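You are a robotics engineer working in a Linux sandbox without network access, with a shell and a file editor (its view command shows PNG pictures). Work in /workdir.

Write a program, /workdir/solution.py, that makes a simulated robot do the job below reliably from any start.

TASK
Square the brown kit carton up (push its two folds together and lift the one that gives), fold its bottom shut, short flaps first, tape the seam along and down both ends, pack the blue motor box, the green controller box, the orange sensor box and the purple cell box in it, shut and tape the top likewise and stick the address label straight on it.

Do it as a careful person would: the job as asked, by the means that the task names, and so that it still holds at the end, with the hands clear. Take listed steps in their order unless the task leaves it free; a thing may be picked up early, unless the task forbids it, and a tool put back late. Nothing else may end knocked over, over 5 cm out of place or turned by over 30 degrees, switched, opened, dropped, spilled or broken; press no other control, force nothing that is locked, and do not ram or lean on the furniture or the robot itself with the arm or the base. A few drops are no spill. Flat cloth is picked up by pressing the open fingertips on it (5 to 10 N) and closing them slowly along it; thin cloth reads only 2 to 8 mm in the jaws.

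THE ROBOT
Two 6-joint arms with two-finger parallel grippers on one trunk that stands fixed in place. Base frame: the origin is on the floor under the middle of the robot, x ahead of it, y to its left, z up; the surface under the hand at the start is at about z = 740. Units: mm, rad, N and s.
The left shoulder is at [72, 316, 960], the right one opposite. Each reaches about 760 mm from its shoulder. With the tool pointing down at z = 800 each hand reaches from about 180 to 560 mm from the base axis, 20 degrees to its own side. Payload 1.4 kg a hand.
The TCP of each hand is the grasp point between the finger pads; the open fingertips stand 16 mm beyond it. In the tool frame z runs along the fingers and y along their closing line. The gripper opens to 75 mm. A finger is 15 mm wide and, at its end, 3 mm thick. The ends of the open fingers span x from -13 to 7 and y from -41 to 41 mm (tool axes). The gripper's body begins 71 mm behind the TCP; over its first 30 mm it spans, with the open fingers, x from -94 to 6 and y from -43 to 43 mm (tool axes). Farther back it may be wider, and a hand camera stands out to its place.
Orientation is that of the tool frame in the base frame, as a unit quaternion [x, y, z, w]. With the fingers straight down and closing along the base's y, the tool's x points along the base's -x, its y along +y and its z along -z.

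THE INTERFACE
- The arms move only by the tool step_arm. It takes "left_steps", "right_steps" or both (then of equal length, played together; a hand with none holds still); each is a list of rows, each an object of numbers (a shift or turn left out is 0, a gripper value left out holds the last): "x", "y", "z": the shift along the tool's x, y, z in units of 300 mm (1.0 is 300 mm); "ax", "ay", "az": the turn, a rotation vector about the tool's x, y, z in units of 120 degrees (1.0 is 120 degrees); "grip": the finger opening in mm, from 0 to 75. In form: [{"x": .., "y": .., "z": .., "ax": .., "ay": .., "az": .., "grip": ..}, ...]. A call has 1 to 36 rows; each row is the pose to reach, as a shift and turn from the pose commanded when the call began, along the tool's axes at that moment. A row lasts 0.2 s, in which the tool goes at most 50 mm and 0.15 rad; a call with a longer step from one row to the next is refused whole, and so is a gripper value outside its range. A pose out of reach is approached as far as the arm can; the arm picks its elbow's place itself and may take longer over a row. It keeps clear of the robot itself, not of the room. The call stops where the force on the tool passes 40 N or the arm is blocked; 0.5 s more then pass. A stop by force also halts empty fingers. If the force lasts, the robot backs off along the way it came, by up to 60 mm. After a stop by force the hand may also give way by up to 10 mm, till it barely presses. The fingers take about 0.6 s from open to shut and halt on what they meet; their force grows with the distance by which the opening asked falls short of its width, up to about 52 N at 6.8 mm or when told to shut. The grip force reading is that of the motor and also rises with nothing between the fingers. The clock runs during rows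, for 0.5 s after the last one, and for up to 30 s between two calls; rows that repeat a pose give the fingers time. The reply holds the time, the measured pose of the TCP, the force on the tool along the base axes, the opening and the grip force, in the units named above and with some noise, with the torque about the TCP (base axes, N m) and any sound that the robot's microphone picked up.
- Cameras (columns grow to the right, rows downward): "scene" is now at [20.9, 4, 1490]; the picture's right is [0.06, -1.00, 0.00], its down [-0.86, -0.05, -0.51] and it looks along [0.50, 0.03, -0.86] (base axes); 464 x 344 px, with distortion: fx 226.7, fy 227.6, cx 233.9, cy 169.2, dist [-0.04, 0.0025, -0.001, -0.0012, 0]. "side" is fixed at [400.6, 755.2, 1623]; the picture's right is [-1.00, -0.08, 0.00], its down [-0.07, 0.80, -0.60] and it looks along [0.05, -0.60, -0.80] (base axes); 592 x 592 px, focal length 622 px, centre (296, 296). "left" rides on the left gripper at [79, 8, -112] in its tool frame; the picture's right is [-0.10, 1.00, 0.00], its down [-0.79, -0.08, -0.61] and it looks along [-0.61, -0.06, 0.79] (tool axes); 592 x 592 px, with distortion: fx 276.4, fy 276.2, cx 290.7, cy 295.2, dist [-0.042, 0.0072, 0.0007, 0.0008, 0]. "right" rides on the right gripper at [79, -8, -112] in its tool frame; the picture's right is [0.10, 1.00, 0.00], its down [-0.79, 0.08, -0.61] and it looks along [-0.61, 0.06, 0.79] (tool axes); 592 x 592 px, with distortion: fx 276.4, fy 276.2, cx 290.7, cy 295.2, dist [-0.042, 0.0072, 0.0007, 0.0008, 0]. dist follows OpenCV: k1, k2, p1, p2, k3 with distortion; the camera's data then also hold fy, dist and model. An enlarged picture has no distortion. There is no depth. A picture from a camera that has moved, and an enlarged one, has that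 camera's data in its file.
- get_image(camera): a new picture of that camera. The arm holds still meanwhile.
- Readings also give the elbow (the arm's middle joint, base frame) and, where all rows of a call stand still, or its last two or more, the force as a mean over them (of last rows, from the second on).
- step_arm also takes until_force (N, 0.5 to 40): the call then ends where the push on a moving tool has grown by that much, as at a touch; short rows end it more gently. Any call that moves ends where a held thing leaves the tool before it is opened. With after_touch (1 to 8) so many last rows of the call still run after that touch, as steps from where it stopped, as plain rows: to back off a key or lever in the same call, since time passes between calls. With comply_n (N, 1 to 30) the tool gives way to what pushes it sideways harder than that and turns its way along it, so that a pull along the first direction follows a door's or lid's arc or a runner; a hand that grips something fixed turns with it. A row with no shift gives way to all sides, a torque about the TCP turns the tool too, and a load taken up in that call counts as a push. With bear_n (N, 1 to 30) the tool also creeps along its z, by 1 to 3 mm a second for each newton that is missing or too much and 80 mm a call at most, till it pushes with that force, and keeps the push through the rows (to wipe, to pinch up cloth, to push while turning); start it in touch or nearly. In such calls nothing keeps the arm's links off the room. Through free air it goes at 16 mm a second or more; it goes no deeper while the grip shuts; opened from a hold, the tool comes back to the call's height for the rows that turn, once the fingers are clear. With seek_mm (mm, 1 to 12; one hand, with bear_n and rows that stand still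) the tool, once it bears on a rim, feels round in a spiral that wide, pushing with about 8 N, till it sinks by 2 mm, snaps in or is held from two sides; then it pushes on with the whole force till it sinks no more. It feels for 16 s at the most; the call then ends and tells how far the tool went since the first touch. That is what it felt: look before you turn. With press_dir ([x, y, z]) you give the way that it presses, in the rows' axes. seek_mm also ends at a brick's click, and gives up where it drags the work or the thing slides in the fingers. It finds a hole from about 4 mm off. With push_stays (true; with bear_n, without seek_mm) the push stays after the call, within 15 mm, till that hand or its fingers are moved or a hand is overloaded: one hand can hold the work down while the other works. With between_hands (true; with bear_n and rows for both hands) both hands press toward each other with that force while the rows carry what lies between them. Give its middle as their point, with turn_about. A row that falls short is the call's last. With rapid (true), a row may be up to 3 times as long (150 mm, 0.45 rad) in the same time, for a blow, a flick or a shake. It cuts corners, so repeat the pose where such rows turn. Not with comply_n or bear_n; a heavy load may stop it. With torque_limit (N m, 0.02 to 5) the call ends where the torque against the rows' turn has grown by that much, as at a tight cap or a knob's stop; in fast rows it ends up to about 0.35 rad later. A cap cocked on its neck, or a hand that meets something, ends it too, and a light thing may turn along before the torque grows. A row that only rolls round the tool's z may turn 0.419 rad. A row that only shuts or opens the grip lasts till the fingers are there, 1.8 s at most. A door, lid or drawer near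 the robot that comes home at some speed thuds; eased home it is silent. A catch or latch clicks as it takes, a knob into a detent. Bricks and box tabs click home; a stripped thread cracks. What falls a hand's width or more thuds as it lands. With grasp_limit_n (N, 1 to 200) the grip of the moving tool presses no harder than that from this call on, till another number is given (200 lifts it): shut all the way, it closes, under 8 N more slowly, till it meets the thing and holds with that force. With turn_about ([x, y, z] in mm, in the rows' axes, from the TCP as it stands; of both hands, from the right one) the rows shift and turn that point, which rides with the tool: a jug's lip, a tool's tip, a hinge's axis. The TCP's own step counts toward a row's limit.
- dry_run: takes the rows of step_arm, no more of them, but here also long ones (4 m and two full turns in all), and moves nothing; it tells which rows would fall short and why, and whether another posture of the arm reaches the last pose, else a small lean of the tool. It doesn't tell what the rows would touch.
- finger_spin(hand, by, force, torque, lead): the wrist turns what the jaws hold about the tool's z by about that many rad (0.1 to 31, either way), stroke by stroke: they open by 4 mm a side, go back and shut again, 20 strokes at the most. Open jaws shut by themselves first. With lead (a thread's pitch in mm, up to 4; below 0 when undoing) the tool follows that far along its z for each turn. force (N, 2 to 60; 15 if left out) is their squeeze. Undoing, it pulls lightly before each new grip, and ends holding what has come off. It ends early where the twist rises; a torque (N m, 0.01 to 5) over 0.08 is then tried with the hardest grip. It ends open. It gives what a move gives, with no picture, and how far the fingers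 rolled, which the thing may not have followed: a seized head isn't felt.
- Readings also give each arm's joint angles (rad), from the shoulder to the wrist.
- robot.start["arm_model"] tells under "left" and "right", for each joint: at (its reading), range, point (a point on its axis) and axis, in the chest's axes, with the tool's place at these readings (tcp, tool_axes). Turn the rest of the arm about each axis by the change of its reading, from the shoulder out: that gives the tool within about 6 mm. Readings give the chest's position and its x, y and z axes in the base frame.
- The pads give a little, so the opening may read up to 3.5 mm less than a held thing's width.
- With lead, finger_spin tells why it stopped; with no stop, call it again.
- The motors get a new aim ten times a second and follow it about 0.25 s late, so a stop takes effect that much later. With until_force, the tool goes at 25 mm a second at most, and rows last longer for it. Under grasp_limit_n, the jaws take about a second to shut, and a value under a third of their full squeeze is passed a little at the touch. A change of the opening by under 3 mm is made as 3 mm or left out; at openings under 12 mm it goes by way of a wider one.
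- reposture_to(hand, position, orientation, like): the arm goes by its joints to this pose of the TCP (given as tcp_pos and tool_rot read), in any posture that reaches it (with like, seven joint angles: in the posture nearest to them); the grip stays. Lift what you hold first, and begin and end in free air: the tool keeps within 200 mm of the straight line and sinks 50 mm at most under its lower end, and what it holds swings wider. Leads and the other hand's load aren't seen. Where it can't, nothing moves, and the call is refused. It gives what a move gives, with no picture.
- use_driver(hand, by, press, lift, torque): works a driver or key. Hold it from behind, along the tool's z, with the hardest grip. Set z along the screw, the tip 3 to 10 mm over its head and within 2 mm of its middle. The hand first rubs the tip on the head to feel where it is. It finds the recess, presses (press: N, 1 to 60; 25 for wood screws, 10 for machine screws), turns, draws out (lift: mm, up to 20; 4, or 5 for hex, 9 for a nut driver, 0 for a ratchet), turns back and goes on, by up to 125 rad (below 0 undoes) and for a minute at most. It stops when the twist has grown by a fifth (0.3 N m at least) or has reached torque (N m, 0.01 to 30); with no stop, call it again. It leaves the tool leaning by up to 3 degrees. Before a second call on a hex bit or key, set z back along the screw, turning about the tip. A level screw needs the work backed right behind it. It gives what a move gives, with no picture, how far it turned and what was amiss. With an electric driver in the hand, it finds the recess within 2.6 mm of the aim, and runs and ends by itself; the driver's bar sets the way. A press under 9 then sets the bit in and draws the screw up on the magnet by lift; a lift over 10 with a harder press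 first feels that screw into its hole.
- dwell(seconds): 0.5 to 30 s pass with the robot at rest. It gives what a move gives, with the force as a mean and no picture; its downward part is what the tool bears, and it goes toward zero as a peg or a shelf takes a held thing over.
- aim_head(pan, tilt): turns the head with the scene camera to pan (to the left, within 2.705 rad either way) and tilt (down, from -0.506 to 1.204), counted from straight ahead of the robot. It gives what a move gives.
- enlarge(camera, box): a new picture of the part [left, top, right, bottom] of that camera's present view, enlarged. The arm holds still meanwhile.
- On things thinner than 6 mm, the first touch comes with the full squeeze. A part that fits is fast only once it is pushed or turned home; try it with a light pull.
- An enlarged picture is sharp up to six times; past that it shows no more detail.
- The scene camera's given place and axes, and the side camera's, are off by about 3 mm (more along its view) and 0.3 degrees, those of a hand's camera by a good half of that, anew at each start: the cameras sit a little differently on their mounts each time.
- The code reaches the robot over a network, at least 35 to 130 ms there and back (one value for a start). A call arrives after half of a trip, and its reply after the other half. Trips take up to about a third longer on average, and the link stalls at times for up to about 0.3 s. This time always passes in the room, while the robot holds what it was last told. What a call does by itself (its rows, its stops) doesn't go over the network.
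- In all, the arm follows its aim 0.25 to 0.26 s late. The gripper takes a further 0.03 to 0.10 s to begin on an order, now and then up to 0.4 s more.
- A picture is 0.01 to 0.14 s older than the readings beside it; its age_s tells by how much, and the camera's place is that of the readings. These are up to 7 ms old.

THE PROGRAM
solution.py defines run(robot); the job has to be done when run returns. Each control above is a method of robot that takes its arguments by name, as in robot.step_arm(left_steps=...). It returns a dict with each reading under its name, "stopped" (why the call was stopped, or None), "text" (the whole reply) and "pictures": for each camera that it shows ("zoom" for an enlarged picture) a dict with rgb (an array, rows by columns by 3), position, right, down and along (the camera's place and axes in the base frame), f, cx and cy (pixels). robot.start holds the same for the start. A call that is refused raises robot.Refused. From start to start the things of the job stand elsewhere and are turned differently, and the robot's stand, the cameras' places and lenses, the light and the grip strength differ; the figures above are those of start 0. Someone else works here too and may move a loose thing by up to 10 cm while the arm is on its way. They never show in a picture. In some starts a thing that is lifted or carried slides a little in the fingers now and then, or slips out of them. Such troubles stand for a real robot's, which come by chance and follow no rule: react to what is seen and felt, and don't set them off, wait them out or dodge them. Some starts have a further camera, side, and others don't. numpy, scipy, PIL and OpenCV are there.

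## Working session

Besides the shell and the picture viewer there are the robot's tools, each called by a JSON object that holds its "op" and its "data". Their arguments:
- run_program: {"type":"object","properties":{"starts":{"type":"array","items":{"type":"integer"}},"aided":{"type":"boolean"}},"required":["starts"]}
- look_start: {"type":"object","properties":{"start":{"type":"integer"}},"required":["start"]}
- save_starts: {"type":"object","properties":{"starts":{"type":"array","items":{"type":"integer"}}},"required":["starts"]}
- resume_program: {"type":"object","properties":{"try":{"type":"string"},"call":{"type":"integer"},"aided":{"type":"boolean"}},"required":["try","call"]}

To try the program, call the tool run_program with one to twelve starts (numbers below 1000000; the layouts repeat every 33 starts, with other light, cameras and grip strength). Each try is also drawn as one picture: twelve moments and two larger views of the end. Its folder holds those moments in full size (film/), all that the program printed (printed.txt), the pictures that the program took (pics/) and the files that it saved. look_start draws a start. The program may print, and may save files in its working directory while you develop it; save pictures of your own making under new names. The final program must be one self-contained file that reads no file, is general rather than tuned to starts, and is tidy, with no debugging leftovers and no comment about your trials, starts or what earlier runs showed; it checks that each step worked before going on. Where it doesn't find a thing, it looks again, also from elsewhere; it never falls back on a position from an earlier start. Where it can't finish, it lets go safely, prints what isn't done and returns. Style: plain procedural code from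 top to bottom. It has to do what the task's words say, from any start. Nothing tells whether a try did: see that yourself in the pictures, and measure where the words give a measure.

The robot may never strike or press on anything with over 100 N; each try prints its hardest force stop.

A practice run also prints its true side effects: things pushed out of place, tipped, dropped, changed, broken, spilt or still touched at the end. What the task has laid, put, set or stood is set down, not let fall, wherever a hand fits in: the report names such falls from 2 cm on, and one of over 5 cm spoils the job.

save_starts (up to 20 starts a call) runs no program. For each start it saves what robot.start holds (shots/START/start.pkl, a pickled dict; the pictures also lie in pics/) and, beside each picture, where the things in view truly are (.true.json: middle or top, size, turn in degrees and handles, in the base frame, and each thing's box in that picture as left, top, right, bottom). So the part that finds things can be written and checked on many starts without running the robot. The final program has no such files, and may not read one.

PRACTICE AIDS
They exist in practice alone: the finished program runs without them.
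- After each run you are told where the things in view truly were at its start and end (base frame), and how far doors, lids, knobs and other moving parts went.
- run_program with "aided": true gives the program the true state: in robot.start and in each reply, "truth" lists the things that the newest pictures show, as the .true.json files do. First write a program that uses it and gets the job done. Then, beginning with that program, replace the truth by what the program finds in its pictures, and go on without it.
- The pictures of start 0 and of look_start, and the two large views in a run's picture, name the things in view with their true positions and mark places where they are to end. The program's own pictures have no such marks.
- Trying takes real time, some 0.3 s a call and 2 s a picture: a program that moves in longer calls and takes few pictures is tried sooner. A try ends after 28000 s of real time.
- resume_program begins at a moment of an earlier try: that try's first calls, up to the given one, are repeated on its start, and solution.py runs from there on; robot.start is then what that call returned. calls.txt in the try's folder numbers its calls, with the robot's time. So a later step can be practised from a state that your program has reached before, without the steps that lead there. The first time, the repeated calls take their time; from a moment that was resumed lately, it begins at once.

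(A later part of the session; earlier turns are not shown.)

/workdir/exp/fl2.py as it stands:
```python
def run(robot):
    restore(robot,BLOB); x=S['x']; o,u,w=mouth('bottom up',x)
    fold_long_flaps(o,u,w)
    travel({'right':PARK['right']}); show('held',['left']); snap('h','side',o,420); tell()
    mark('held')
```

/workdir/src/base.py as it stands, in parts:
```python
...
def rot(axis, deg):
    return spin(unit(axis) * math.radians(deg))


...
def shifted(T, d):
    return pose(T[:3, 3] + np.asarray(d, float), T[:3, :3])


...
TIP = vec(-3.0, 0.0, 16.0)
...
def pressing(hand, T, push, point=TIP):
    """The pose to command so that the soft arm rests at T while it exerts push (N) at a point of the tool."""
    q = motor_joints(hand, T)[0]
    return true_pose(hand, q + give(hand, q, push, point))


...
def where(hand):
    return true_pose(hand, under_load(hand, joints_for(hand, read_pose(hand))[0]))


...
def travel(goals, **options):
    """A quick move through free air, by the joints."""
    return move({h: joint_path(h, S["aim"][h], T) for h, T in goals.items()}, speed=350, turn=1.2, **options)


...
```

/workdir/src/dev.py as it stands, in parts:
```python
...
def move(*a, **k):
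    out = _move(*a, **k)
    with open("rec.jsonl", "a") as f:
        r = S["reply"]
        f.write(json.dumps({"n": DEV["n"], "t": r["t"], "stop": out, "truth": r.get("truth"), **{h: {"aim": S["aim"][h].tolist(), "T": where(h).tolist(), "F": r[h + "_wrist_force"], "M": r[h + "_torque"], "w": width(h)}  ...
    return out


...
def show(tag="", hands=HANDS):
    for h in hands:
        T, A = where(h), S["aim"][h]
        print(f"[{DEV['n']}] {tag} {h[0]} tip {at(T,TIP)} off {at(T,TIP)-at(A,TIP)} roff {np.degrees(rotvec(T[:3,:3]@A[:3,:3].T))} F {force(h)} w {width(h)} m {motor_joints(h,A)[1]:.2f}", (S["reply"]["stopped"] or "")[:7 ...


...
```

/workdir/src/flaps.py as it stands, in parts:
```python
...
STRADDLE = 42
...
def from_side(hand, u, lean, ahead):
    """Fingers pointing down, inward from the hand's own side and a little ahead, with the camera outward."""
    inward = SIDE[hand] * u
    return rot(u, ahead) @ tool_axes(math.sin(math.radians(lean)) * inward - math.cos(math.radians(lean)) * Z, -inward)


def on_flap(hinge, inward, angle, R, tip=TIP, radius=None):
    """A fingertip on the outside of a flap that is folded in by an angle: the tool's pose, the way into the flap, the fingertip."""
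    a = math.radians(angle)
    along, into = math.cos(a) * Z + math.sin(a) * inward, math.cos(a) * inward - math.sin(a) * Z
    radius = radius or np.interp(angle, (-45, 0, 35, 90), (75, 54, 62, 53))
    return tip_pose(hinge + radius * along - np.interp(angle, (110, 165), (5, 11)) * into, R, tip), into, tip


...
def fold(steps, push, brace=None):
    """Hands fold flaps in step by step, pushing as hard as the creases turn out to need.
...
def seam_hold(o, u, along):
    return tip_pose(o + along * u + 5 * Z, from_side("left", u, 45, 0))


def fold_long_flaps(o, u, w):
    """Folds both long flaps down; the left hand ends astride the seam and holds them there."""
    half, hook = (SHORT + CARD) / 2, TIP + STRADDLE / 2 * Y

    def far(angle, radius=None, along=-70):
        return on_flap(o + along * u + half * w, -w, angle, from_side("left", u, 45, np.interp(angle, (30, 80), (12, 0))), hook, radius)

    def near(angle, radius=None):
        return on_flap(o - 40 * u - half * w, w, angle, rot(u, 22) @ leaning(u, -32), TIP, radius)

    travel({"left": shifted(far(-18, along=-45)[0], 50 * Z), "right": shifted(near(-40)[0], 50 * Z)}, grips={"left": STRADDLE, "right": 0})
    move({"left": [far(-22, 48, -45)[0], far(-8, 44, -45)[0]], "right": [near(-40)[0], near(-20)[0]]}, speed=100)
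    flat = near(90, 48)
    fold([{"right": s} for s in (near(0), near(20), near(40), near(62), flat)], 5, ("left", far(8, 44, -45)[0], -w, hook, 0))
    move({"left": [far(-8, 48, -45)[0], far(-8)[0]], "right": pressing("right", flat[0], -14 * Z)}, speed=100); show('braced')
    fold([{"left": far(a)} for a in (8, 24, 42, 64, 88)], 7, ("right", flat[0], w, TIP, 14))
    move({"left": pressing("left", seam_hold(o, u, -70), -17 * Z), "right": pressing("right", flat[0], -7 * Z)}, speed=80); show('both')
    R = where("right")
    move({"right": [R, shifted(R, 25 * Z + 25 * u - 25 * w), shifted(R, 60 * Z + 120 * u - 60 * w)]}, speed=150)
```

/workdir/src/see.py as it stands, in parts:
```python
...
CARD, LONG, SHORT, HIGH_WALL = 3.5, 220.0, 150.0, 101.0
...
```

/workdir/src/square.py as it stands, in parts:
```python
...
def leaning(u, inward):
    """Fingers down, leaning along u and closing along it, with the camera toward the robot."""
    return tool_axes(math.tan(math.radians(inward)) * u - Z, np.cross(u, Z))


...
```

```bash
cd /workdir; cat src/see.py src/cal.py src/carton.py
```

```text
# ---------------------------------------------------------------- cameras

def camera_pose(pic):
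    R = np.column_stack([pic["right"], pic["down"], pic["along"]])
    return pose(pic["position"], Rotation.from_matrix(R).as_matrix())


def picture(camera, points=None):
    """A new picture with its camera's true pose under "C"; with points, an enlargement round them."""
    if points is None:
        pic = dict(call("get_image", camera=camera)["pictures"][camera])
    else:
        whole = S["lens"][camera]
        C = where(camera) @ S["mount"][camera] if camera in HANDS else whole["C"]
        px = project(whole, C, points)
        h, w = whole["rgb"].shape[:2]
        middle, half = (px.min(0) + px.max(0)) / 2, min(0.5, max(1 / 12, (np.ptp(px, axis=0) / (w, h)).max() / 2)) * vec(w, h)
        middle = np.clip(middle, half, (w, h) - half)
        box = [int(round(v)) for v in (*(middle - half), *(middle + half))]
        pic = dict(call("enlarge", camera=camera, box=box)["pictures"]["zoom"])
    if camera in HANDS:
        pic["q"] = under_load(camera, joints_for(camera, camera_pose(pic) @ inv(S["given mount"][camera]))[0])
        pic["C"] = true_pose(camera, pic["q"]) @ S["mount"][camera]
    else:
        pic["C"] = camera_pose(pic) @ S["mount"][camera]
    if points is None:
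        S["lens"][camera] = pic
    return pic


def project(pic, C, points):
    """Pixels of base-frame points in a picture taken from camera pose C."""
    p = (np.asarray(points, float) - C[:3, 3]) @ C[:3, :3]
    depth = np.maximum(p[..., 2], 1.0)
    a, b = np.clip(p[..., 0] / depth, -2, 2), np.clip(p[..., 1] / depth, -2, 2)
    k1, k2, p1, p2, k3 = pic.get("dist", np.zeros(5))
    r = a * a + b * b
    a, b = a * k + 2 * p1 * a * b + p2 * (r + 2 * a * a), b * k + p1 * (r + 2 * b * b) + 2 * p2 * a * b
    return np.stack([pic["cx"] - 0.5 + pic["f"] * a, pic["cy"] - 0.5 + pic.get("fy", pic["f"]) * b], -1)


def rays(pic, C, pixels):
    K = np.array([[pic["f"], 0, pic["cx"] - 0.5], [0, pic.get("fy", pic["f"]), pic["cy"] - 0.5], [0, 0, 1]])
    p = cv2.undistortPoints(np.asarray(pixels, float).reshape(-1, 1, 2), K, np.asarray(pic.get("dist", np.zeros(5)), float))[:, 0]
    return np.column_stack([p, np.ones(len(p))]) @ C[:3, :3].T


def on_plane(pic, C, pixels, height):
    d = rays(pic, C, pixels)
    return C[:3, 3] + d * ((height - C[2, 3]) / np.minimum(d[:, 2], -1e-3))[:, None]


def plan_view(pic, image, height, area, step=2.0):
    """An image of a picture laid out on a level plane: rows go along x, columns along y."""
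    x, y = np.meshgrid(np.arange(area[0], area[1], step), np.arange(area[2], area[3], step), indexing="ij")
    px = project(pic, pic["C"], np.stack([x, y, np.full_like(x, height)], -1)).astype(np.float32)
    return cv2.remap(np.asarray(image, np.float32), px[..., 0], px[..., 1], cv2.INTER_LINEAR)


def find_rectangle(pic, likeness, height, size, yaws, area, step=2.0, rim=8.0):
    """The best place and turn for a level rectangle that is alike inside and unlike round it, and its score."""
    view = plan_view(pic, likeness, height, area, step)
    n = int((np.hypot(*size) / 2 + 2 * rim) / step)
    x, y = np.meshgrid(np.arange(-n, n + 1) * step, np.arange(-n, n + 1) * step, indexing="ij")
    best = None, -1.0
    for yaw in yaws:
        c, s = math.cos(math.radians(yaw)), math.sin(math.radians(yaw))
        out = np.maximum(np.abs(c * x + s * y) - size[0] / 2, np.abs(c * y - s * x) - size[1] / 2)
        inside, ring = np.clip(0.5 - out / step, 0, 1), np.clip(0.5 - (out - rim) / step, 0, 1)
        ring = ring - inside
        score = cv2.filter2D(view, -1, inside / inside.sum() - 0.5 * ring / ring.sum(), borderType=cv2.BORDER_CONSTANT)
        i, j = np.unravel_index(score.argmax(), score.shape)
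        if score[i, j] > best[1]:
            best = pose([area[0] + i * step, area[2] + j * step, height], rot(Z, yaw)), float(score[i, j])
    return best


# ---------------------------------------------------------------- fitting models to pictures

CORNERS = np.array([[a, b, c] for a in (-1, 1) for b in (-1, 1) for c in (-1, 1)], float)


def brownness(pic):
    if "brown" not in pic:
        rgb = cv2.GaussianBlur(np.asarray(pic["rgb"], np.float32), (0, 0), 0.7)
        pic["light"] = rgb.sum(2)
        pic["brown"] = (rgb[..., 1] - rgb[..., 2]) / (pic["light"] + 40)
    return pic["brown"]


def sample(image, pixels):
    p = np.asarray(pixels, np.float32)
    return cv2.remap(image, p[..., 0], p[..., 1], cv2.INTER_LINEAR, borderMode=cv2.BORDER_REPLICATE)


def outline(pic, C, blocks, spacing=6.0):
    """Points on the outline of some blocks (pose, half size): block, place in it, pixel, outward normal."""
    h, w = pic["rgb"].shape[:2]
    mask = np.zeros((2 * h, 2 * w), np.uint8)
    which, local, ahead, middle = [], [], [], []
    for k, (T, half) in enumerate(blocks):
        corners = CORNERS * half
        if ((at(T, corners) - C[:3, 3]) @ C[:3, 2]).min() < 30:
            continue
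        px = project(pic, C, at(T, corners))
        hull = cv2.convexHull(px.astype(np.float32), returnPoints=False)[:, 0]
        rim = []
        for a, b in zip(hull, np.roll(hull, -1)):
            n = int(min(200, np.linalg.norm(px[a] - px[b]) / spacing))
            rim.append(corners[a] + np.linspace(0, 1, 6)[:, None] * (corners[b] - corners[a]))
            if n:
                p = corners[a] + ((np.arange(n) + 0.5) / n)[:, None] * (corners[b] - corners[a])
                which += [k] * n
                local.append(p)
                ahead.append(at(T, p + unit(corners[b] - corners[a])))
                middle += [px.mean(0)] * n
        cv2.fillPoly(mask, [np.int32((project(pic, C, at(T, np.vstack(rim))) * 2 + 0.5) * 8)], 1, shift=3)
    if not which:
        return np.zeros(0, int), np.zeros((0, 3)), np.zeros((0, 2)), np.zeros((0, 2))
    which, local = np.array(which), np.vstack(local)
    px = project(pic, C, place(blocks, which, local))
    along = project(pic, C, np.vstack(ahead)) - px
    normal = along[:, ::-1] * (1, -1) / (np.linalg.norm(along, axis=1, keepdims=True) + 1e-9)
    normal *= np.sign(((px - np.array(middle)) * normal).sum(1, keepdims=True))
    keep = (px > 3).all(1) & (px < (w - 4, h - 4)).all(1)
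    for d in (1.2, 4, 8):
        probe = np.clip(np.int32((px + d * normal) * 2 + 1), 0, (2 * w - 1, 2 * h - 1))
        keep &= mask[probe[:, 1], probe[:, 0]] == 0
    return which[keep], local[keep], px[keep], normal[keep]


def place(blocks, which, local):
    T = np.array([b[0] for b in blocks])[which]
    return np.einsum("nij,nj->ni", T[:, :3, :3], local) + T[:, :3, 3]


def brown_edges(pic, px, normal, reach):
    """How far along each normal the brown card ends, and whether that edge was seen."""
    steps = np.arange(-reach - 5, reach + 5.01, 0.5)
    line = px[:, None] + steps[None, :, None] * normal[:, None]
    brown, light = sample(brownness(pic), line), sample(pic["light"], line)
    drop = brown[:, 7:-13] - brown[:, 13:-7]
    drop = np.where((light[:, 20:] > 0.5 * light[:, :-20]) & (brown[:, :-20] - brown[:, 20:] > 0.04), drop, 0)
    s = steps[10:-10]
    best = (drop * np.exp(-0.5 * (s / reach) ** 2)).argmax(1)
    near = np.abs(s[None] - s[best][:, None]) <= 1.5
    weight = np.where(near, np.maximum(drop - 0.6 * drop[np.arange(len(px)), best][:, None], 0), 0) + 1e-9 * near
    return (weight * s).sum(1) / weight.sum(1), drop[np.arange(len(px)), best] > 0.025


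def fit(pics, build, x, sigma, reaches, guess=None, edges=brown_edges):
    """Fits numbers x, each good to about sigma, so that the blocks that build(x) gives with the camera poses
    lie on the edges in the pictures. Gives x, and for each picture how many outline points agree of how many."""
    start, x, sigma = np.array(x, float), np.array(x if guess is None else guess, float), np.array(sigma, float)
    for reach in reaches:
        cameras, blocks = build(x)
        found = []
        for pic, C in zip(pics, cameras):
            which, local, px, normal = outline(pic, C, blocks)
            shift, seen = edges(pic, px, normal, reach) if len(px) else (np.zeros(0), np.zeros(0, bool))
            found.append((which[seen], local[seen], (px + shift[:, None] * normal)[seen], normal[seen], len(px)))

        def misses(x):
            cameras, blocks = build(x)
            return np.concatenate([((project(pic, C, place(blocks, f[0], f[1])) - f[2]) * f[3]).sum(1)
                                   for pic, C, f in zip(pics, cameras, found)])

        r = misses(x)
        J = np.column_stack([(misses(x + d) - r) / 0.01 for d in np.diag(sigma) * 0.01])
        step = np.zeros(len(x))
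        for scale in (reach / 2, reach / 3, reach / 4, reach / 5):
            weight = 0.3 / max(1.0, reach / 6) ** 2 / (1 + ((r + J @ step) / max(scale, 0.6)) ** 2)
            step = -np.linalg.solve(J.T @ (J * weight[:, None]) + np.eye(len(x)), J.T @ (weight * r) + (x - start) / sigma)
        x = x + step * sigma
    parts = np.split(np.abs(misses(x)), np.cumsum([len(f[0]) for f in found])[:-1])
    return x, [(int((p < 1.5).sum()), f[4]) for p, f in zip(parts, found)]


# ---------------------------------------------------------------- the carton

CARD, LONG, SHORT, HIGH_WALL = 3.5, 220.0, 150.0, 101.0
WALLS = ("front", "right", "back", "left")


def panels(T, angle, flaps=None):
    """The carton's twelve panels. T lies under the middle of its front wall, x along it, z into the carton;
    angle is that between the walls; flaps holds the angle by which each (wall, end) is folded in."""
    hinge = T @ pose([-LONG / 2, 0, CARD])
    blocks = {}
    for wall, length, turn in zip(WALLS, (LONG, SHORT) * 2, (angle, 180 - angle) * 2):
        middle = hinge @ pose([length / 2, 0, -CARD / 2])
        blocks[wall] = middle, vec(length / 2, HIGH_WALL / 2, CARD / 2)
        inset, reach = (0.0, 77.0) if length == LONG else (CARD, 69.0)
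        for end in (-1, 1):
            crease = middle @ pose([0, end * (HIGH_WALL / 2 - inset), 0], rot(X, end * (flaps or {}).get((wall, end), 0.0)))
            blocks[wall, end] = crease @ pose([0, end * (inset + reach / 2), 0]), vec(length / 2 - 3, reach / 2, CARD / 2)
        hinge = hinge @ pose([length, 0, 0], rot(Y, -turn))
    return blocks


# ---------------------------------------------------------------- learning where the hands truly are

PARK = {h: pose([230, 440 * SIDE[h], 960], tool_axes(-Z, -X)) for h in HANDS}


def on_table(x):
    return pose([x[0], x[1], TABLE], rot(Z, x[2]))


def table_numbers(T):
    return vec(T[0, 3], T[1, 3], math.degrees(math.atan2(T[1, 0], T[0, 0])))


def find_flat_carton():
    """The pose of the flat carton, and the picture that shows it."""
    for pan, tilt in ((0.0, 1.04), (0.2, 0.95), (-0.2, 1.15)):
        call("aim_head", pan=pan, tilt=tilt)
        pic = picture("scene")
        brown = np.clip((brownness(pic) - 0.04) / 0.04, 0, 1)
        T, score = find_rectangle(pic, brown, TABLE + 9, (370, 250), range(-135, -44, 3), (150, 800, -450, 450), 4.0, 12.0)
        if score < 0.6:
            continue
        pic = picture("scene", at(T, CORNERS * (215, 160, 0)))
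        x, agree = fit([pic], lambda x: ([pic["C"]], list(panels(on_table(x), 2).values())),
                       table_numbers(T @ pose([-75, 0, 0])), (15, 15, 4), (14, 8, 5, 3))
        if agree[0][0] > 0.3 * agree[0][1]:
            return on_table(x), pic
    raise Trouble("I can't find the flat carton")


def viewpoints(hand, target, count):
    """Poses in widely different postures from which the hand's camera sees a point."""
    s, choices = SIDE[hand], []
    for x, y, z, roll in itertools.product((220, 300, 380, 460), (150, 230, 310), (960, 1030), range(0, 360, 20)):
        eye = vec(x, s * y, z)
        R = tool_axes(target - eye, rot(Z, roll) @ X) @ rot(Y, 25)
        T = pose(eye - R @ vec(79, 0, -112), R)
        q, margin = motor_joints(hand, T)
        body = at(T, [[0, 41, 16], [0, -41, 16], [100, 0, -112], [-94, 0, -90], WRIST])
        clear = body[:, 2].min() > 845 and (s * body[:, 1]).min() > 35 and 185 < body[:, 0].min() and body[:, 0].max() < 570
        if margin > 0.15 and q[1] > 0.1 and q[2] < 2.3 and clear and np.linalg.norm(target - eye) < 450:
            choices.append((q * (1, 1, 1, 1, 1.5, 0.6), T))
    if len(choices) < count:
        raise Trouble("the carton is out of the hands' sight")
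    chosen = [min(choices, key=lambda c: c[0][5])]
    while len(chosen) < count:
        chosen.append(max(choices, key=lambda c: min(np.linalg.norm(c[0] - d[0]) for d in chosen)))
    return [T for _, T in sorted(chosen, key=lambda c: c[0][5])]


def fingertip_pixel(light, guess):
    u, v = np.int32(np.round(guess))
    big = cv2.resize(light[v - 16:v + 24, u - 16:u + 16], None, fx=4, fy=4, interpolation=cv2.INTER_CUBIC)
    dark, bright = np.percentile(big[-24:], 15), np.median(big[:40])
    parts = cv2.connectedComponents(np.uint8(big < (dark + bright) / 2))[1]
    rows, columns = np.nonzero(parts == np.bincount(parts[-1], parts[-1] > 0).argmax())
    if bright < 1.5 * dark + 20 or rows.min() < 4:
        return guess
    return vec(u - 16.4 + columns[rows < rows.min() + 6].mean() / 4, v - 16.5 + rows.min() / 4)


def camera_mount(hand, pics):
    """Where the camera sits on the hand, from where it sees the open fingertips."""
    M, tips = S["given mount"][hand], np.array([[6.2, -39.15, 16], [6.2, 39.15, 16]])
    light = np.sort([np.asarray(p["rgb"], np.float32).sum(2) for p in pics], 0)[-2]
    guess = project(pics[0], M, tips)
    seen = np.array([fingertip_pixel(light, g) for g in guess])
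    J = np.column_stack([(project(pics[0], shifted(M, d), tips) - guess).ravel() for d in np.eye(3)])
    return shifted(M, np.linalg.solve(J.T @ J + np.eye(3) * 0.05, J.T @ (seen - guess).ravel()))


def solve_errors(carton, scene, pics):
    """Fits the arms' errors, the head camera's error and the carton's place to the pictures of the carton."""
    mounts = {h: camera_mount(h, pics[h]) for h in HANDS}
    arm = [1.0, 1.5, 1.5, 3.5, 2.5, 3.5, 10, 10, 7, 0.4, 0.4, 0.05] + [0.7] * 3 + [0.17] * 3

    def mount(hand, x):
        return pose(TIP) @ nudge(x[12:18]) @ pose(-TIP) @ mounts[hand]

    def cameras(hand, x):
        return [true_pose(hand, p["q"], x[:12]) @ mount(hand, x) for p in pics[hand]]

    flat = list(panels(carton, 2).values())
    first = [fit(pics[h], lambda x: (cameras(h, x), flat), np.zeros(18), arm, (40, 30, 20, 12, 8))[0] for h in HANDS]
    x, agree = fit([scene] + pics["left"] + pics["right"],
                   lambda x: ([scene["C"] @ nudge(x[3:9])] + cameras("left", x[9:27]) + cameras("right", x[27:]),
                              list(panels(on_table(x), 2).values())),
                   np.r_[table_numbers(carton), np.zeros(42)], [8, 8, 2, 3, 3, 6, 0.3, 0.3, 0.3] + arm * 2, (6, 4, 3, 3),
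                   np.r_[table_numbers(carton), np.zeros(6), first[0], first[1]])
    good = np.array([a > 0.3 * n for a, n in agree[1:]])
    if min(part.mean() for part in np.split(good, 2)) < 0.7:
        return None
    S["mount"]["scene"] = S["mount"]["scene"] @ nudge(x[3:9])
    S["lens"]["scene"]["C"] = camera_pose(S["lens"]["scene"]) @ S["mount"]["scene"]
    for h, part in zip(HANDS, (x[9:27], x[27:])):
        S["error"][h], S["mount"][h] = part[:12], mount(h, part)
        S["aim"][h] = true_pose(h, joints_for(h, S["sent"][h])[0])
    return on_table(x)


def calibrate():
    """Looks at the flat carton with every camera; gives the carton's pose."""
    start = S["robot"].start["pictures"]
    S["given mount"] = {h: inv(read_pose(h)) @ camera_pose(start[h]) for h in HANDS}
    S["mount"] = dict(S["given mount"], scene=np.eye(4))
    S["lens"] = {h: start[h] for h in HANDS}
    for _ in range(3):
        travel(PARK, grips={h: 75 for h in HANDS})
        carton, scene = find_flat_carton()
        views = {h: viewpoints(h, at(carton, [75, 0, 0]), 5) for h in HANDS}
        pics = {h: [] for h in HANDS}
        for k in range(5):
            travel({h: views[h][k] for h in HANDS}, hold=2)
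            for h in HANDS:
                pics[h].append(picture(h))
        note("calibration", (carton, scene, pics))
        carton = solve_errors(carton, scene, pics)
        if carton is not None:
            return carton
    raise Trouble("the hands' cameras don't agree on where the carton is")


# ---------------------------------------------------------------- finding the squared carton

STANCES = {"lying": 0, "bottom up": -90, "bottom away": 180, "upright": 90}
SHORT_FLAPS, LONG_FLAPS = ("left", "right"), ("front", "back")
BOTTOM, TOP = -1, 1


def carton_pose(stance, x):
    """The pose of the carton's middle from its x, y, turn and the angle between its walls."""
    lying = CARD + SHORT / 2 * math.sin(math.radians(x[3]))
    height = {"bottom up": HIGH_WALL / 2 + 77, "upright": (HIGH_WALL + CARD) / 2}.get(stance, lying)
    return pose([x[0], x[1], TABLE + height], rot(Z, x[2]) @ rot(X, STANCES[stance]))


def tube(stance, x, flaps=None):
    a = math.radians(x[3])
    foot = pose([-SHORT / 2 * math.cos(a), 0, -CARD - SHORT / 2 * math.sin(a)])
    return panels(carton_pose(stance, x) @ foot, x[3], S["flaps"] if flaps is None else flaps)


def silhouette(pic, blocks, scale):
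    mask = np.zeros([n // scale for n in pic["rgb"].shape[:2]], np.uint8)
    for px in project(pic, pic["C"], np.array([at(T, CORNERS * half) for T, half in blocks])):
        cv2.fillConvexPoly(mask, cv2.convexHull(np.int32(((px + 0.5) / scale - 0.5) * 8)), 1, shift=3)
    return mask > 0


def climb(score, x, steps, rounds=4):
    """Climbs to the best score near x with ever finer steps."""
    x, best = np.array(x, float), score(x)
    for size in 0.5 ** np.arange(rounds):
        for _ in range(12):
            before = best
            for d in np.diag(steps)[np.flatnonzero(steps)] * size:
                for trial in (x + d, x - d):
                    value = score(trial)
                    if value > best:
                        x, best = trial, value
                        break
            if best == before:
                break
    return x, best


def match_carton(pic, stance, x, rigid, widely):
    """The carton's numbers that fit a picture's brown best, and the share of its outline that is seen there."""
    h, w = pic["rgb"].shape[:2]
    brown = cv2.resize(np.clip((brownness(pic) - 0.055) / 0.015, -1, 1), (w // 2, h // 2), interpolation=cv2.INTER_AREA)

    def score(x):
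        return brown[silhouette(pic, tube(stance, x).values(), 2)].sum() if 5 < x[3] < 136 else -1e9

    starts = [np.array(x, float)]
    if widely:
        starts += [x + vec(a, b, c, 0) for a in (-70, 70) for b in (-70, 70) for c in (-40, 0, 40)]
    x = max((climb(score, s, (16, 16, 8, 0 if rigid else 12), 3) for s in starts), key=lambda c: c[1])[0]
    x, agree = fit([pic], lambda x: ([pic["C"]], list(tube(stance, x).values())), x, (10, 10, 5, 0.3 if rigid else 8), (8, 5, 3, 3))
    return x, agree[0][0] / max(1, agree[0][1])


def find_carton(stance, x, others=(), rigid=False):
    """Looks for the carton, which should be near x; gives its stance and its numbers."""
    travel(PARK)
    for tilt, span in ((1.04, 230), (0.95, 400), (1.15, 400)):
        if span > 230:
            call("aim_head", pan=0.0, tilt=tilt)
            picture("scene")
        pic = picture("scene", vec(x[0], x[1], TABLE + 110) + CORNERS * (span - 40, span, 110))
        note("carton", (pic, stance, x, dict(S["flaps"])))
        found = [(*match_carton(pic, stance, x, rigid, span > 230), stance)]
        if found[0][1] < 0.7:
            found += [(*match_carton(pic, s, x, rigid, True), s) for s in (stance, *others)]
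        x2, share, stance2 = max(found, key=lambda f: f[1])
        report(stance2, x2, share)
        if share > 0.5:
            return stance2, x2
    raise Trouble("I can't find the carton")
```

```bash
cd /workdir; cat src/square.py src/turn.py; cat mk.py dry.py; cat exp/g2.py exp/g3.py; ls exp runs
```

```text
# ---------------------------------------------------------------- squaring the carton up

EDGE = vec(6, 0, 16)
HALF = vec(LONG / 2 + CARD, SHORT / 2 + CARD)


def heading(yaw):
    u = rot(Z, yaw) @ X
    return u, np.cross(Z, u)


def together(steps, **options):
    return move({h: [step[h] for step in steps] for h in steps[0]}, **options)


def leaning(u, inward):
    """Fingers down, leaning along u and closing along it, with the camera toward the robot."""
    return tool_axes(math.tan(math.radians(inward)) * u - Z, np.cross(u, Z))


def wall_pose(point, inward, dip, slant):
    """Both fingertips on a wall at a point: slant off the wall's plane, and in it dip below the way ahead."""
    ahead = np.cross(Z, inward) * -np.sign(inward[1])
    d = math.cos(math.radians(dip)) * ahead - math.sin(math.radians(dip)) * Z
    return tip_pose(point, tool_axes(math.cos(math.radians(slant)) * d + math.sin(math.radians(slant)) * inward, inward), EDGE)


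def drag_flat(T, goal):
    """Draws the flat carton over the table with two fingertips on it."""
    points = {"left": vec(-70, -30, 8), "right": vec(110, -30, 12)}

    def on(T, h):
        return tip_pose(at(T, points[h]), leaning(T[:3, 0], 10 * SIDE[h]))

    way = {h: on(goal, h)[:3, 3] - on(T, h)[:3, 3] for h in HANDS}
    travel({h: shifted(on(T, h), 80 * Z) for h in HANDS}, grips={h: 0 for h in HANDS})
    move({h: [shifted(on(T, h), 15 * Z), shifted(on(T, h), -3 * Z), pressing(h, on(T, h), -6 * Z)]
          + [pressing(h, on(blend(T, goal, t), h), -6 * Z + 3 * unit(way[h])) for t in (0.05, 0.5, 1)] for h in HANDS}, speed=100)
    move({h: [where(h), shifted(where(h), 80 * Z)] for h in HANDS})


def lift_fold(T, height):
    """Pushes the two folds together, lifts the right one and takes it over past the square, so that the carton stays up."""
    o, u = T[:3, 3], T[:3, 0]
    L, R = tip_pose(o - 118 * u, leaning(u, 35)), tip_pose(o + 268 * u + height * Z, leaning(u, -35))
    travel({"left": shifted(L, 90 * Z), "right": shifted(R, 90 * Z)}, grips={h: 0 for h in HANDS})
    move({"left": [shifted(L, 15 * Z), shifted(L, -5 * Z)], "right": [shifted(R, 15 * Z), R]}, speed=90)
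    settle({"right": R}, 0.8)
    lag = (S["aim"]["right"][:3, 3] - R[:3, 3]) * Z
    L = tip_pose(at(where("left"), TIP), L[:3, :3])
    move({"left": pressing("left", L, -20 * Z), "right": pressing("right", shifted(R, lag - 14 * u), -3 * u)}, speed=70)
    fold, stop = at(where("right"), TIP), at(L, TIP)
    show('touch'); print('fold',(fold-o)@T[:3,:3],'stop',(stop-o)@T[:3,:3])

    def arc(angle, push):
        point = fold - SHORT * u + SHORT * (rot(np.cross(u, Z), angle) @ u) - min(5, angle / 2.4) * Z
        return pressing("right", tip_pose(point, R[:3, :3]), push if np.ndim(push) else push * unit(stop - point))

    def both(angle, push):
        return {"left": pressing("left", L, push / 2 * u - (12 + push / 3) * Z), "right": arc(angle, push)}

    for steps in (((0, 30), (4.5, 32)), ((8, 28), (13, 18), (25, 11)), ((45, 7), (70, 6), (92, 5))):
        if together([both(*step) for step in steps], speed=90):
            return
        show(f'arc{steps[-1]}')
        if (at(where("right"), TIP) - at(S["aim"]["right"], TIP)) @ u < steps[-1][1] * 0.9:
            return
    fold = at(where("right"), TIP) + SHORT * (u - Z) + 2.6 * u + 5 * Z
    move({"left": pressing("left", L, 3 * u - 10 * Z), "right": [arc(98, -4.5 * u - 4 * Z), arc(98, -3 * u - 14 * Z)]}, speed=70)
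    L = where("left")
    move({"left": [L, shifted(L, 30 * Z - 20 * u), shifted(L, 150 * Z - 150 * u)]}, speed=150)
    move({"right": [arc(angle, -2 * u - 12 * Z) for angle in (110, 122, 133)]}, speed=70)
    show('over',['right'])
    call("dwell", seconds=6)
    move({"right": [arc(133, 0 * Z)] + [shifted(arc(angle, 0 * Z), 6 * Z) for angle in (120, 105, 90)]}, speed=80)


def hands_up(height=70):
    """Takes both hands off what they touch, up and outward."""
    move({h: [where(h), shifted(where(h), height * Z + 0.3 * height * SIDE[h] * Y)] for h in HANDS}, speed=150)


def push_lying(x, goal_y):
    """Pushes the lying carton sideways by the foot of a wall."""
    u, w = heading(x[2])
    hand = "left" if goal_y < x[1] else "right"
    foot = vec(x[0], x[1], TABLE + 12) - SHORT / 2 * math.cos(math.radians(x[3])) * u

    def beside(middle, u, gap):
        return wall_pose(middle - SIDE[hand] * (HALF[0] + gap) * u, SIDE[hand] * u, 90, 42)

    end = vec(x[0], goal_y, foot[2])
    travel({hand: shifted(beside(foot, u, 45), 170 * Z)}, grips={hand: 70})
    move({hand: [shifted(beside(foot, u, 45), 45 * Z), beside(foot, u, 12), beside(foot, u, -5), beside(end, -Y, -6),
                 beside(end, -Y, 20), shifted(beside(end, -Y, 50), 170 * Z)]}, speed=120)


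# ---------------------------------------------------------------- turning the carton over

HEEL = vec(-10, 0, 16)


def squeeze_pose(point, inward, dip):
    """Both fingertips on an end wall, their line dip off the upright; the fingers stay nearly level, as they slide otherwise."""
    slant = max(math.radians(64), math.acos(min(1.0, 0.22 / math.sin(math.radians(np.clip(dip, 5, 90))))))
    ahead = np.cross(Z, inward) * -np.sign(inward[1])
    d = math.cos(math.radians(dip)) * ahead - math.sin(math.radians(dip)) * Z
    return tip_pose(point, tool_axes(math.cos(slant) * d + math.sin(slant) * inward, -inward), HEEL)


def carry(stance, x, to, goal, spot, opening, squeeze=14.0):
    """Takes the carton between the hands, at a spot of its end walls, and sets it down at goal in another stance."""
    first = STANCES[stance]
    angle = (STANCES[to] - first + 180) % 360 - 180
    corners = np.vstack([at(inv(carton_pose(stance, [0, 0, 0, 90])) @ T, CORNERS * half) for T, half in tube(stance, [0, 0, 0, 90]).values()])

    def hold(hand, dip, t, gap=0.0, push=0.0, up=0.0):
        R = rot(Z, x[2] + (-90 - x[2]) * t) @ rot(X, first + angle * t)
        middle = vec(*(x[:2] + t * (goal - x[:2])), TABLE + up - (corners @ R[2]).min())
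        inward = SIDE[hand] * R[:, 0]
        shear = spot[1] / math.tan(math.radians(x[3])) if push == 0 and t == 0 else 0
        point = middle + R @ vec(shear, *spot) - (HALF[0] + gap) * inward
        return pressing(hand, squeeze_pose(point, inward, dip), push * inward + 0.03 * up * Z, HEEL)

    def dips(hand, t):
        tried = range(90, 115, 3) if (angle > 0 and t == 0) or (angle < 0 and t == 1) else range(12, 49, 3)
        good = [d for d in tried if reach_margin(hand, [hold(hand, d, t, 25, 0, 30), hold(hand, d, t, 18), hold(hand, d, t, 0, squeeze, 25)]) > 0.05]
        if not good:
            raise Trouble("the carton is out of the hands' reach")
        return good[-1] if tried[0] == 90 else good[0]

    ends = {h: (dips(h, 0), dips(h, 1)) for h in HANDS}
    sweep = -np.sign(angle) * min(abs(angle), *(abs(b - a) for a, b in ends.values()))
    start = {h: (a + b - sweep) / 2 if angle else max(a, b) for h, (a, b) in ends.items()}
    print('dips',ends,sweep,start)

    def both(t, **how):
        return {h: hold(h, start[h] + sweep * t, t, **how) for h in HANDS}

    travel(both(0, gap=28, up=70), grips={h: opening for h in HANDS})
    together([both(0, gap=25, up=4), both(0, gap=18)], speed=120)
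    settle(both(0, gap=18), 2.5)
    together([both(0), both(0, push=squeeze), both(0, push=squeeze, up=25)], speed=70); show('lifted'); snap('li'); tell()
    for ts in np.split(np.linspace(0,1,7)[1:],3):
        together([both(t, push=squeeze, up=25) for t in ts], speed=120); show('turned'); snap('tu'); tell()
    together([both(1, push=squeeze * 0.7, up=-6)], speed=60); show('down'); snap('do'); tell()
    together([both(1), both(1, gap=25, up=30)], speed=100)
    travel({h: shifted(PARK[h], 100 * X) for h in HANDS})
#!/usr/bin/env python3
"""mk.py exp.py [try mark]: builds solution.py from src parts + an experiment; with a mark, embeds the saved state as BLOB."""
import sys, glob, base64, zlib, pickle, os
parts = [p for p in open('/workdir/src/ORDER').read().split()]
txt = ''.join(open('/workdir/src/' + p).read() for p in parts)
txt += open('/workdir/src/dev.py').read() + '\n' + open('/workdir/exp/common.py').read()
if len(sys.argv) > 2:
    d = glob.glob(f'/workdir/runs/{sys.argv[2]}*')[0]
    f = glob.glob(d + f'/**/mark_{sys.argv[3]}.pkl', recursive=True)[0]
    raw = open(f, 'rb').read()
    print('resume', os.path.basename(d), 'call', pickle.loads(raw)[0])
    txt += f'\nBLOB = {base64.b64encode(zlib.compress(raw))!r}\n'
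else:
    txt += '\nBLOB = None\n'
txt += '\n' + open(sys.argv[1]).read()
compile(txt, 'solution.py', 'exec')
open('/workdir/solution.py', 'w').write(txt)
#!/usr/bin/env python3
"""dry.py: runs solution.py (with a BLOB) on an ideal robot; prints the least reach margin of each call."""
import runpy, numpy as np, os, sys, pickle, zlib, base64, math
from scipy.spatial.transform import Rotation
os.makedirs('/tmp/dry',exist_ok=True); os.chdir('/tmp/dry')
for f in os.listdir('.'): os.remove(f)
g={'__name__':'sol'}; exec(compile(open('/workdir/solution.py').read(),'solution.py','exec'),g)
n,st=pickle.loads(zlib.decompress(base64.b64decode(g['BLOB'])))
class R:
    class Refused(Exception): pass
    def __init__(s): s.T={h:st['sent'][h].copy() for h in g['HANDS']}; s.w={h:75. for h in s.T}; s.t=0; s.start=s.reply(); s.n=0
    def reply(s):
        r={'t':s.t,'stopped':None,'text':'','pictures':{}}
        for h,T in s.T.items(): r.update({h+'_tcp_pos':T[:3,3].tolist(),h+'_tool_rot':Rotation.from_matrix(T[:3,:3]).as_quat().tolist(),h+'_wrist_force':[0,0,0],h+'_torque':[0,0,0],h+'_width':s.w[h],h+'_finger_force':0})
        return r
    def step_arm(s,**k):
        out=[]
        for h in s.T:
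            rows=k.get(h+'_steps')
            if not rows: continue
            P=[s.T[h]@g['pose'](np.array([r['x'],r['y'],r['z']])*300,g['spin'](np.array([r['ax'],r['ay'],r['az']])*math.radians(120))) for r in rows]
            gaps=[g['gap'](a,b) for a,b in zip([s.T[h]]+P,P)]; f=3 if k.get('rapid') else 1
            assert max(d for d,a in gaps)<=50*f and max(a for d,a in gaps)<=0.15*f,('too long',h,max(d for d,a in gaps),max(a for d,a in gaps))
            q,m=min((g['joints_for'](h,T) for T in P),key=lambda c:c[1]); s.T[h]=P[-1]; s.w[h]=rows[-1].get('grip',s.w[h]); nr=len(rows)
            if m<0.06 or '-v' in sys.argv: out.append(f"{h[0]} m {m:.2f} q {np.degrees(q).round()}")
        s.t+=0.2*nr+0.5
        if out: print(g['DEV']['n']+1,*out)
        return s.reply()
    def __getattr__(s,name): return lambda **k: s.reply()
for name in ('snap','tipsnap','views','tell','show','gshow','gunpic','mark','note','settle'): g[name]=lambda *a,**k: None
g['find_carton']=lambda stance,x,*a,**k:(stance,np.array(x,float))
g['print']=print
r=R()
try: g['run'](r); print('dry ok, t %.0f'%r.t)
except g['Trouble'] as e:
    import traceback; print('TROUBLE',e,[ (f.name,f.line[:70]) for f in traceback.extract_tb(e.__traceback__)[1:3]])
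def run(robot):
    restore(robot,BLOB)
    travel(PARK,grips={'right':50})
    G=pose([622,-341.5,769]); gunpic('home',G)
    g1=grasp(0,-190); T=G@g1
    travel({'right':shifted(T,60*Z)}); move({'right':T},speed=100); settle({'right':T}); show('at',['right'])
    grip('right',0); show('shut',['right'])
    g1=inv(G)@where('right')
    centre=at(G,[-141.5,50.5,0])
    G2=pose(centre+vec(-40,60,0),rot(Z,62))@pose([107,-58.5,0])
    move({'right':shifted(G@g1,35*Z)},speed=100); show('lifted',['right']); gunpic('lifted',where('right')@inv(g1)); print(truth('red tape gun'))
    move({'right':[shifted(G2@g1,35*Z)]},speed=150); show('turned',['right'])
    move({'right':[shifted(G2@g1,2*Z)]},speed=60); show('down',['right'])
    G2=on_table(table_numbers(where('right')@inv(g1)))@pose([0,0,29])
    grip('right',50); move({'right':shifted(S['aim']['right'],60*Z)})
    g2=grasp(15,-200,True); T=G2@g2
    print(np.degrees(motor_joints('right',T)[0]))
    travel({'right':shifted(T,60*Z)}); gunpic('rest',G2); print(truth('red tape gun'))
    gunpic('resth',G2,'right')
    mark('rest')
    move({'right':T},speed=100); settle({'right':T}); show('at',['right'])
    grip('right',0); show('shut',['right'])
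    g2=inv(G2)@where('right'); S['g2']=g2; S['G2']=G2
    move({'right':shifted(T,100*Z)},speed=100); show('lifted',['right'])
    s=rot(Z,110)@X
    travel({'right':gun_at(vec(450,-80,940),s,10)@g2},hold=3); show('up',['right'])
    gunpic('up',where('right')@inv(g2)); print(truth('red tape gun')); snap('side')
    mark('held')
def run(robot):
    restore(robot,BLOB)
    S['load']['right']=(4.4,at(inv(S['g2']),[-112,42,-3]))
    u=rot(Z,-88)@X; w=np.cross(Z,u); s=-u
    o=vec(453,28,897)
    L=tip_pose(o+170*s,lean(u,w,45,0))
    def G(d,h,psi): return gun_at(o+d*s+h*Z,s,psi)
    travel({'left':shifted(L,30*Z),'right':gun_aim(G(-50,-45,0))},grips={'left':0},hold=2); gshow('near',o,s)
    move({'left':[L,pressing('left',L,-16*Z)]},speed=80); show('hold',['left'])
    move({'right':[gun_aim(G(-15,-45,0)),gun_aim(G(-15,-45,0),4*s)]},speed=60); gshow('wall',o,s); views('wall',o); tell()
    mark('wall')
    move({'right':gun_aim(G(-13,-10,0),4*s+1*Z)},speed=50); gshow('up',o,s); views('up',o); tell()
    move({'right':[gun_aim(G(-9,9,0),3*s-2*Z),gun_aim(G(0,12,0),2*s-5*Z),gun_aim(G(25,12,0),1*s-6*Z)]},speed=50); gshow('over',o,s); views('over',o); tell()
    move({'right':gun_aim(G(80,12,10),1*s-6*Z)},speed=50); gshow('along',o,s); views('along',o+40*s); tell()
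    mark('along')
    move({'right':gun_aim(G(110,50,10),1*s)},speed=50); gshow('lift',o,s); views('lift',o+40*s); tell()
    print(truth().keys())
    mark('end')
exp:
c1.py
c2.py
common.py
e1.py
e2.py
e2b.py
e3.py
e4.py
e5.py
e6.py
e7.py
e8.py
e9.py
f1.py
fl1.py
fl2.py
g1.py
g2.py
g3.py
g4.py
h1.py
p1.py
q1.py
q2.py
q3.py
q4.py
r1.py
r2.py
r3.py
r4.py
r5.py
r6.py
turn_dbg.py

runs:
003_start0
004_start0
005_start0
006_start12
007_start12
008_start111
008_start12
008_start45
008_start78
009_start12
009_start45
010_start45
011_start45
012_start45
013_start45
014_start34
014_start45
014_start70
015_start34
015_start45
016_start45
017_start45
018_start45
019_start45
020_start45
021_start45
022_start45
023_start45
024_start45
025_start45
026_start45
027_start45
028_start45
029_start45
030_start45
031_start45
032_start45
033_start45
034_start45
035_start45
036_start45
037_start45
038_start34
038_start46
038_start51
038_start53
038_start65
038_start78
039_start45
040_start45
041_start45
042_start45
043_start45
044_start45
045_start45
046_start45
047_start45
048_start45
049_start45
050_start45
051_start45
052_start45
053_start45
054_start45
055_start45
056_start45
057_start45
058_start45
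```

```bash
cd /workdir; python3 - <<'E'
s=open('src/flaps.py').read()
a=s.index('def fold_long_flaps')
s=s[:a]+'''def fold_long_flaps(o, u, w):
    """Folds both long flaps down; the left hand ends astride the seam and holds them there."""
    half, hook = (SHORT + CARD) / 2, TIP + STRADDLE / 2 * Y

    def far(angle, radius=None, along=-70):
        return on_flap(o + along * u + half * w, -w, angle, from_side("left", u, 45, np.interp(angle, (30, 80), (12, 0))), hook, radius)

    def near(angle, radius=54, ahead=50):
        return on_flap(o - 45 * u - half * w, w, angle, rot(u, ahead) @ leaning(u, -35), TIP, radius)

    travel({"left": shifted(far(-18, along=-45)[0], 50 * Z), "right": shifted(near(-40, 70)[0], 50 * Z)}, grips={"left": STRADDLE, "right": 0})
    move({"left": [far(-22, 48, -45)[0], far(-8, 44, -45)[0]], "right": [near(-40, 70)[0], near(-20, 60)[0]]}, speed=100)
    fold([{"right": near(a)} for a in (5, 25, 48, 70, 90)], 6, ("left", far(8, 44, -45)[0], -w, hook, 0))
    flat = near(90, 50, 22)
    move({"left": [far(-8, 48, -45)[0], far(-8)[0]], "right": [pressing("right", near(90, 52, 36)[0], -9 * Z), pressing("right", flat[0], -13 * Z)]}, speed=100); show('braced')
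    fold([{"left": far(a)} for a in (8, 24, 42, 64, 88)], 7, ("right", flat[0], w, TIP, 14))
    move({"left": pressing("left", seam_hold(o, u, -70), -17 * Z), "right": pressing("right", flat[0], -7 * Z)}, speed=80); show('both')
    R = where("right")
    move({"right": [R, shifted(R, 25 * Z + 25 * u - 25 * w), shifted(R, 60 * Z + 120 * u - 60 * w)]}, speed=150)
'''
open('src/flaps.py','w').write(s)
E
./mk.py exp/fl2.py 053 short; ./dry.py
```

```text
resume 053_start45 call 144
dry ok, t 20
```

{"op": "resume_program", "data": {"try": "053_start45", "call": 144, "aided": true}}

```text
start 45: the program ran to its end; ended at 207 s after 28 calls; force stops 0; side effects: kit carton left bottom is still touched; kit carton back bottom is still touched; picture: runs/059_start45/film.png
truly, at the start (base frame, mm): brown kit carton middle [479.0, 34.0, 742.0], turned -90.0 degrees; blue motor box middle [431.0, 501.0, 762.0], turned -42.0 degrees; brown kit carton inside top [435.0, 34.0, 818.0], turned -90.0 degrees; green controller box middle [499.0, 429.0, 759.0], turned -49.0 degrees; orange sensor box middle [354.0, 425.0, 760.0], turned -51.0 degrees; purple cell box middle [424.0, 353.0, 759.0], turned -40.0 degrees; address label middle [529.0, -450.0, 815.0], turned -90.0 degrees; red tape gun middle [476.0, -295.0, 769.0], turned 0.0 degrees; label feeder middle [555.0, -450.0, 777.0], turned -90.0 degrees; brown kit carton right bottom flap middle [394.0, -151.0, 744.0], turned to -0.0 degrees (shut 90.0, open 0.0); order board middle [425.0, 425.0, 744.0], turned -45.0 degrees; brown kit carton back bottom flap middle [390.0, -116.0, 751.0], turned to 0.0 degrees (shut 90.0, open 0.0); brown kit carton right wall middle [479.0, -151.0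, 744.0], turned to 2.0 degrees (shut 90.0, open 0.0); brown kit carton back wall middle [479.0, -116.0, 751.0], turned to 178.0 degrees (shut 90.0, open 0.0); brown kit carton back top flap middle [568.0, -116.0, 751.0], turned to 0.0 degrees (shut 90.0, open 0.0)
truly, at the end (base frame, mm): brown kit carton middle [344.0, 63.0, 866.0], turned -66.0 degrees; blue motor box middle [431.0, 501.0, 762.0], turned -42.0 degrees; brown kit carton inside top [414.0, 94.0, 911.0], turned -66.0 degrees; green controller box middle [499.0, 429.0, 759.0], turned -49.0 degrees; orange sensor box middle [354.0, 425.0, 760.0], turned -51.0 degrees; purple cell box middle [424.0, 353.0, 759.0], turned -40.0 degrees; address label middle [529.0, -450.0, 815.0], turned -90.0 degrees; brown kit carton left bottom flap middle [381.0, 165.0, 889.0], turned to 128.6 degrees (shut 90.0, open 0.0); brown kit carton left wall middle [370.0, 193.0, 866.0], turned to 87.4 degrees (shut 90.0, open 0.0); brown kit carton back wall middle [487.0, 119.0, 866.0], turned to 92.6 degrees (shut 90.0, open 0.0); brown kit carton front bottom flap middle [352.0, 66.0, 954.0], turned to 13.8 degrees (shut 90.0, open 0.0); brown kit carton left top flap middle [370.0, 192.0, 782.0], turned to 1.1 degrees (shut 90.0, open 0.0); brown kit carton front top flap middle [345.0, 63.0, 778.0], turned to 1.4 degrees (shut 90.0, open 0.0); brown kit carton right bottom flap middle [447.0, 24.0, 907.0], turned to 98.7 degrees (shut 90.0, open 0.0); brown kit carton back bottom flap middle [477.0, 115.0, 954.0], turned to 16.7 degrees (shut 90.0, open 0.0); brown kit carton back top flap middle [487.0, 119.0, 778.0], turned to 0.4 degrees (shut 90.0, open 0.0)
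truly, parts that move: brown kit carton right bottom flap turns from 90 (shut) to 0 (open) degrees: -0 at the start, -0 to 99.2 on the way, 98.7 at the end; brown kit carton back bottom flap turns from 90 (shut) to 0 (open) degrees: 0 at the start, 0 to 40.8 on the way, 16.7 at the end; brown kit carton right wall turns from 90 (shut) to 0 (open) degrees: 2 at the start, 2 to 92.5 on the way, 87.4 at the end; brown kit carton back wall turns from 90 (shut) to 0 (open) degrees: 178 at the start, 87.6 to 178 on the way, 92.6 at the end; brown kit carton back top flap turns from 90 (shut) to 0 (open) degrees: 0 at the start, 0 to 0.9 on the way, 0.4 at the end; brown kit carton left bottom flap turns from 90 (shut) to 0 (open) degrees: 99.5 at the start, 99.4 to 128.6 on the way, 128.6 at the end; brown kit carton front bottom flap turns from 90 (shut) to 0 (open) degrees: 0.1 at the start, 0.1 to 37.9 on the way, 13.8 at the end; brown kit carton left wall turns from 90 (shut) to 0 (open) degrees: 88.9 at the start, 87.4 to 92.5 on the way, 87.4 at the end
```

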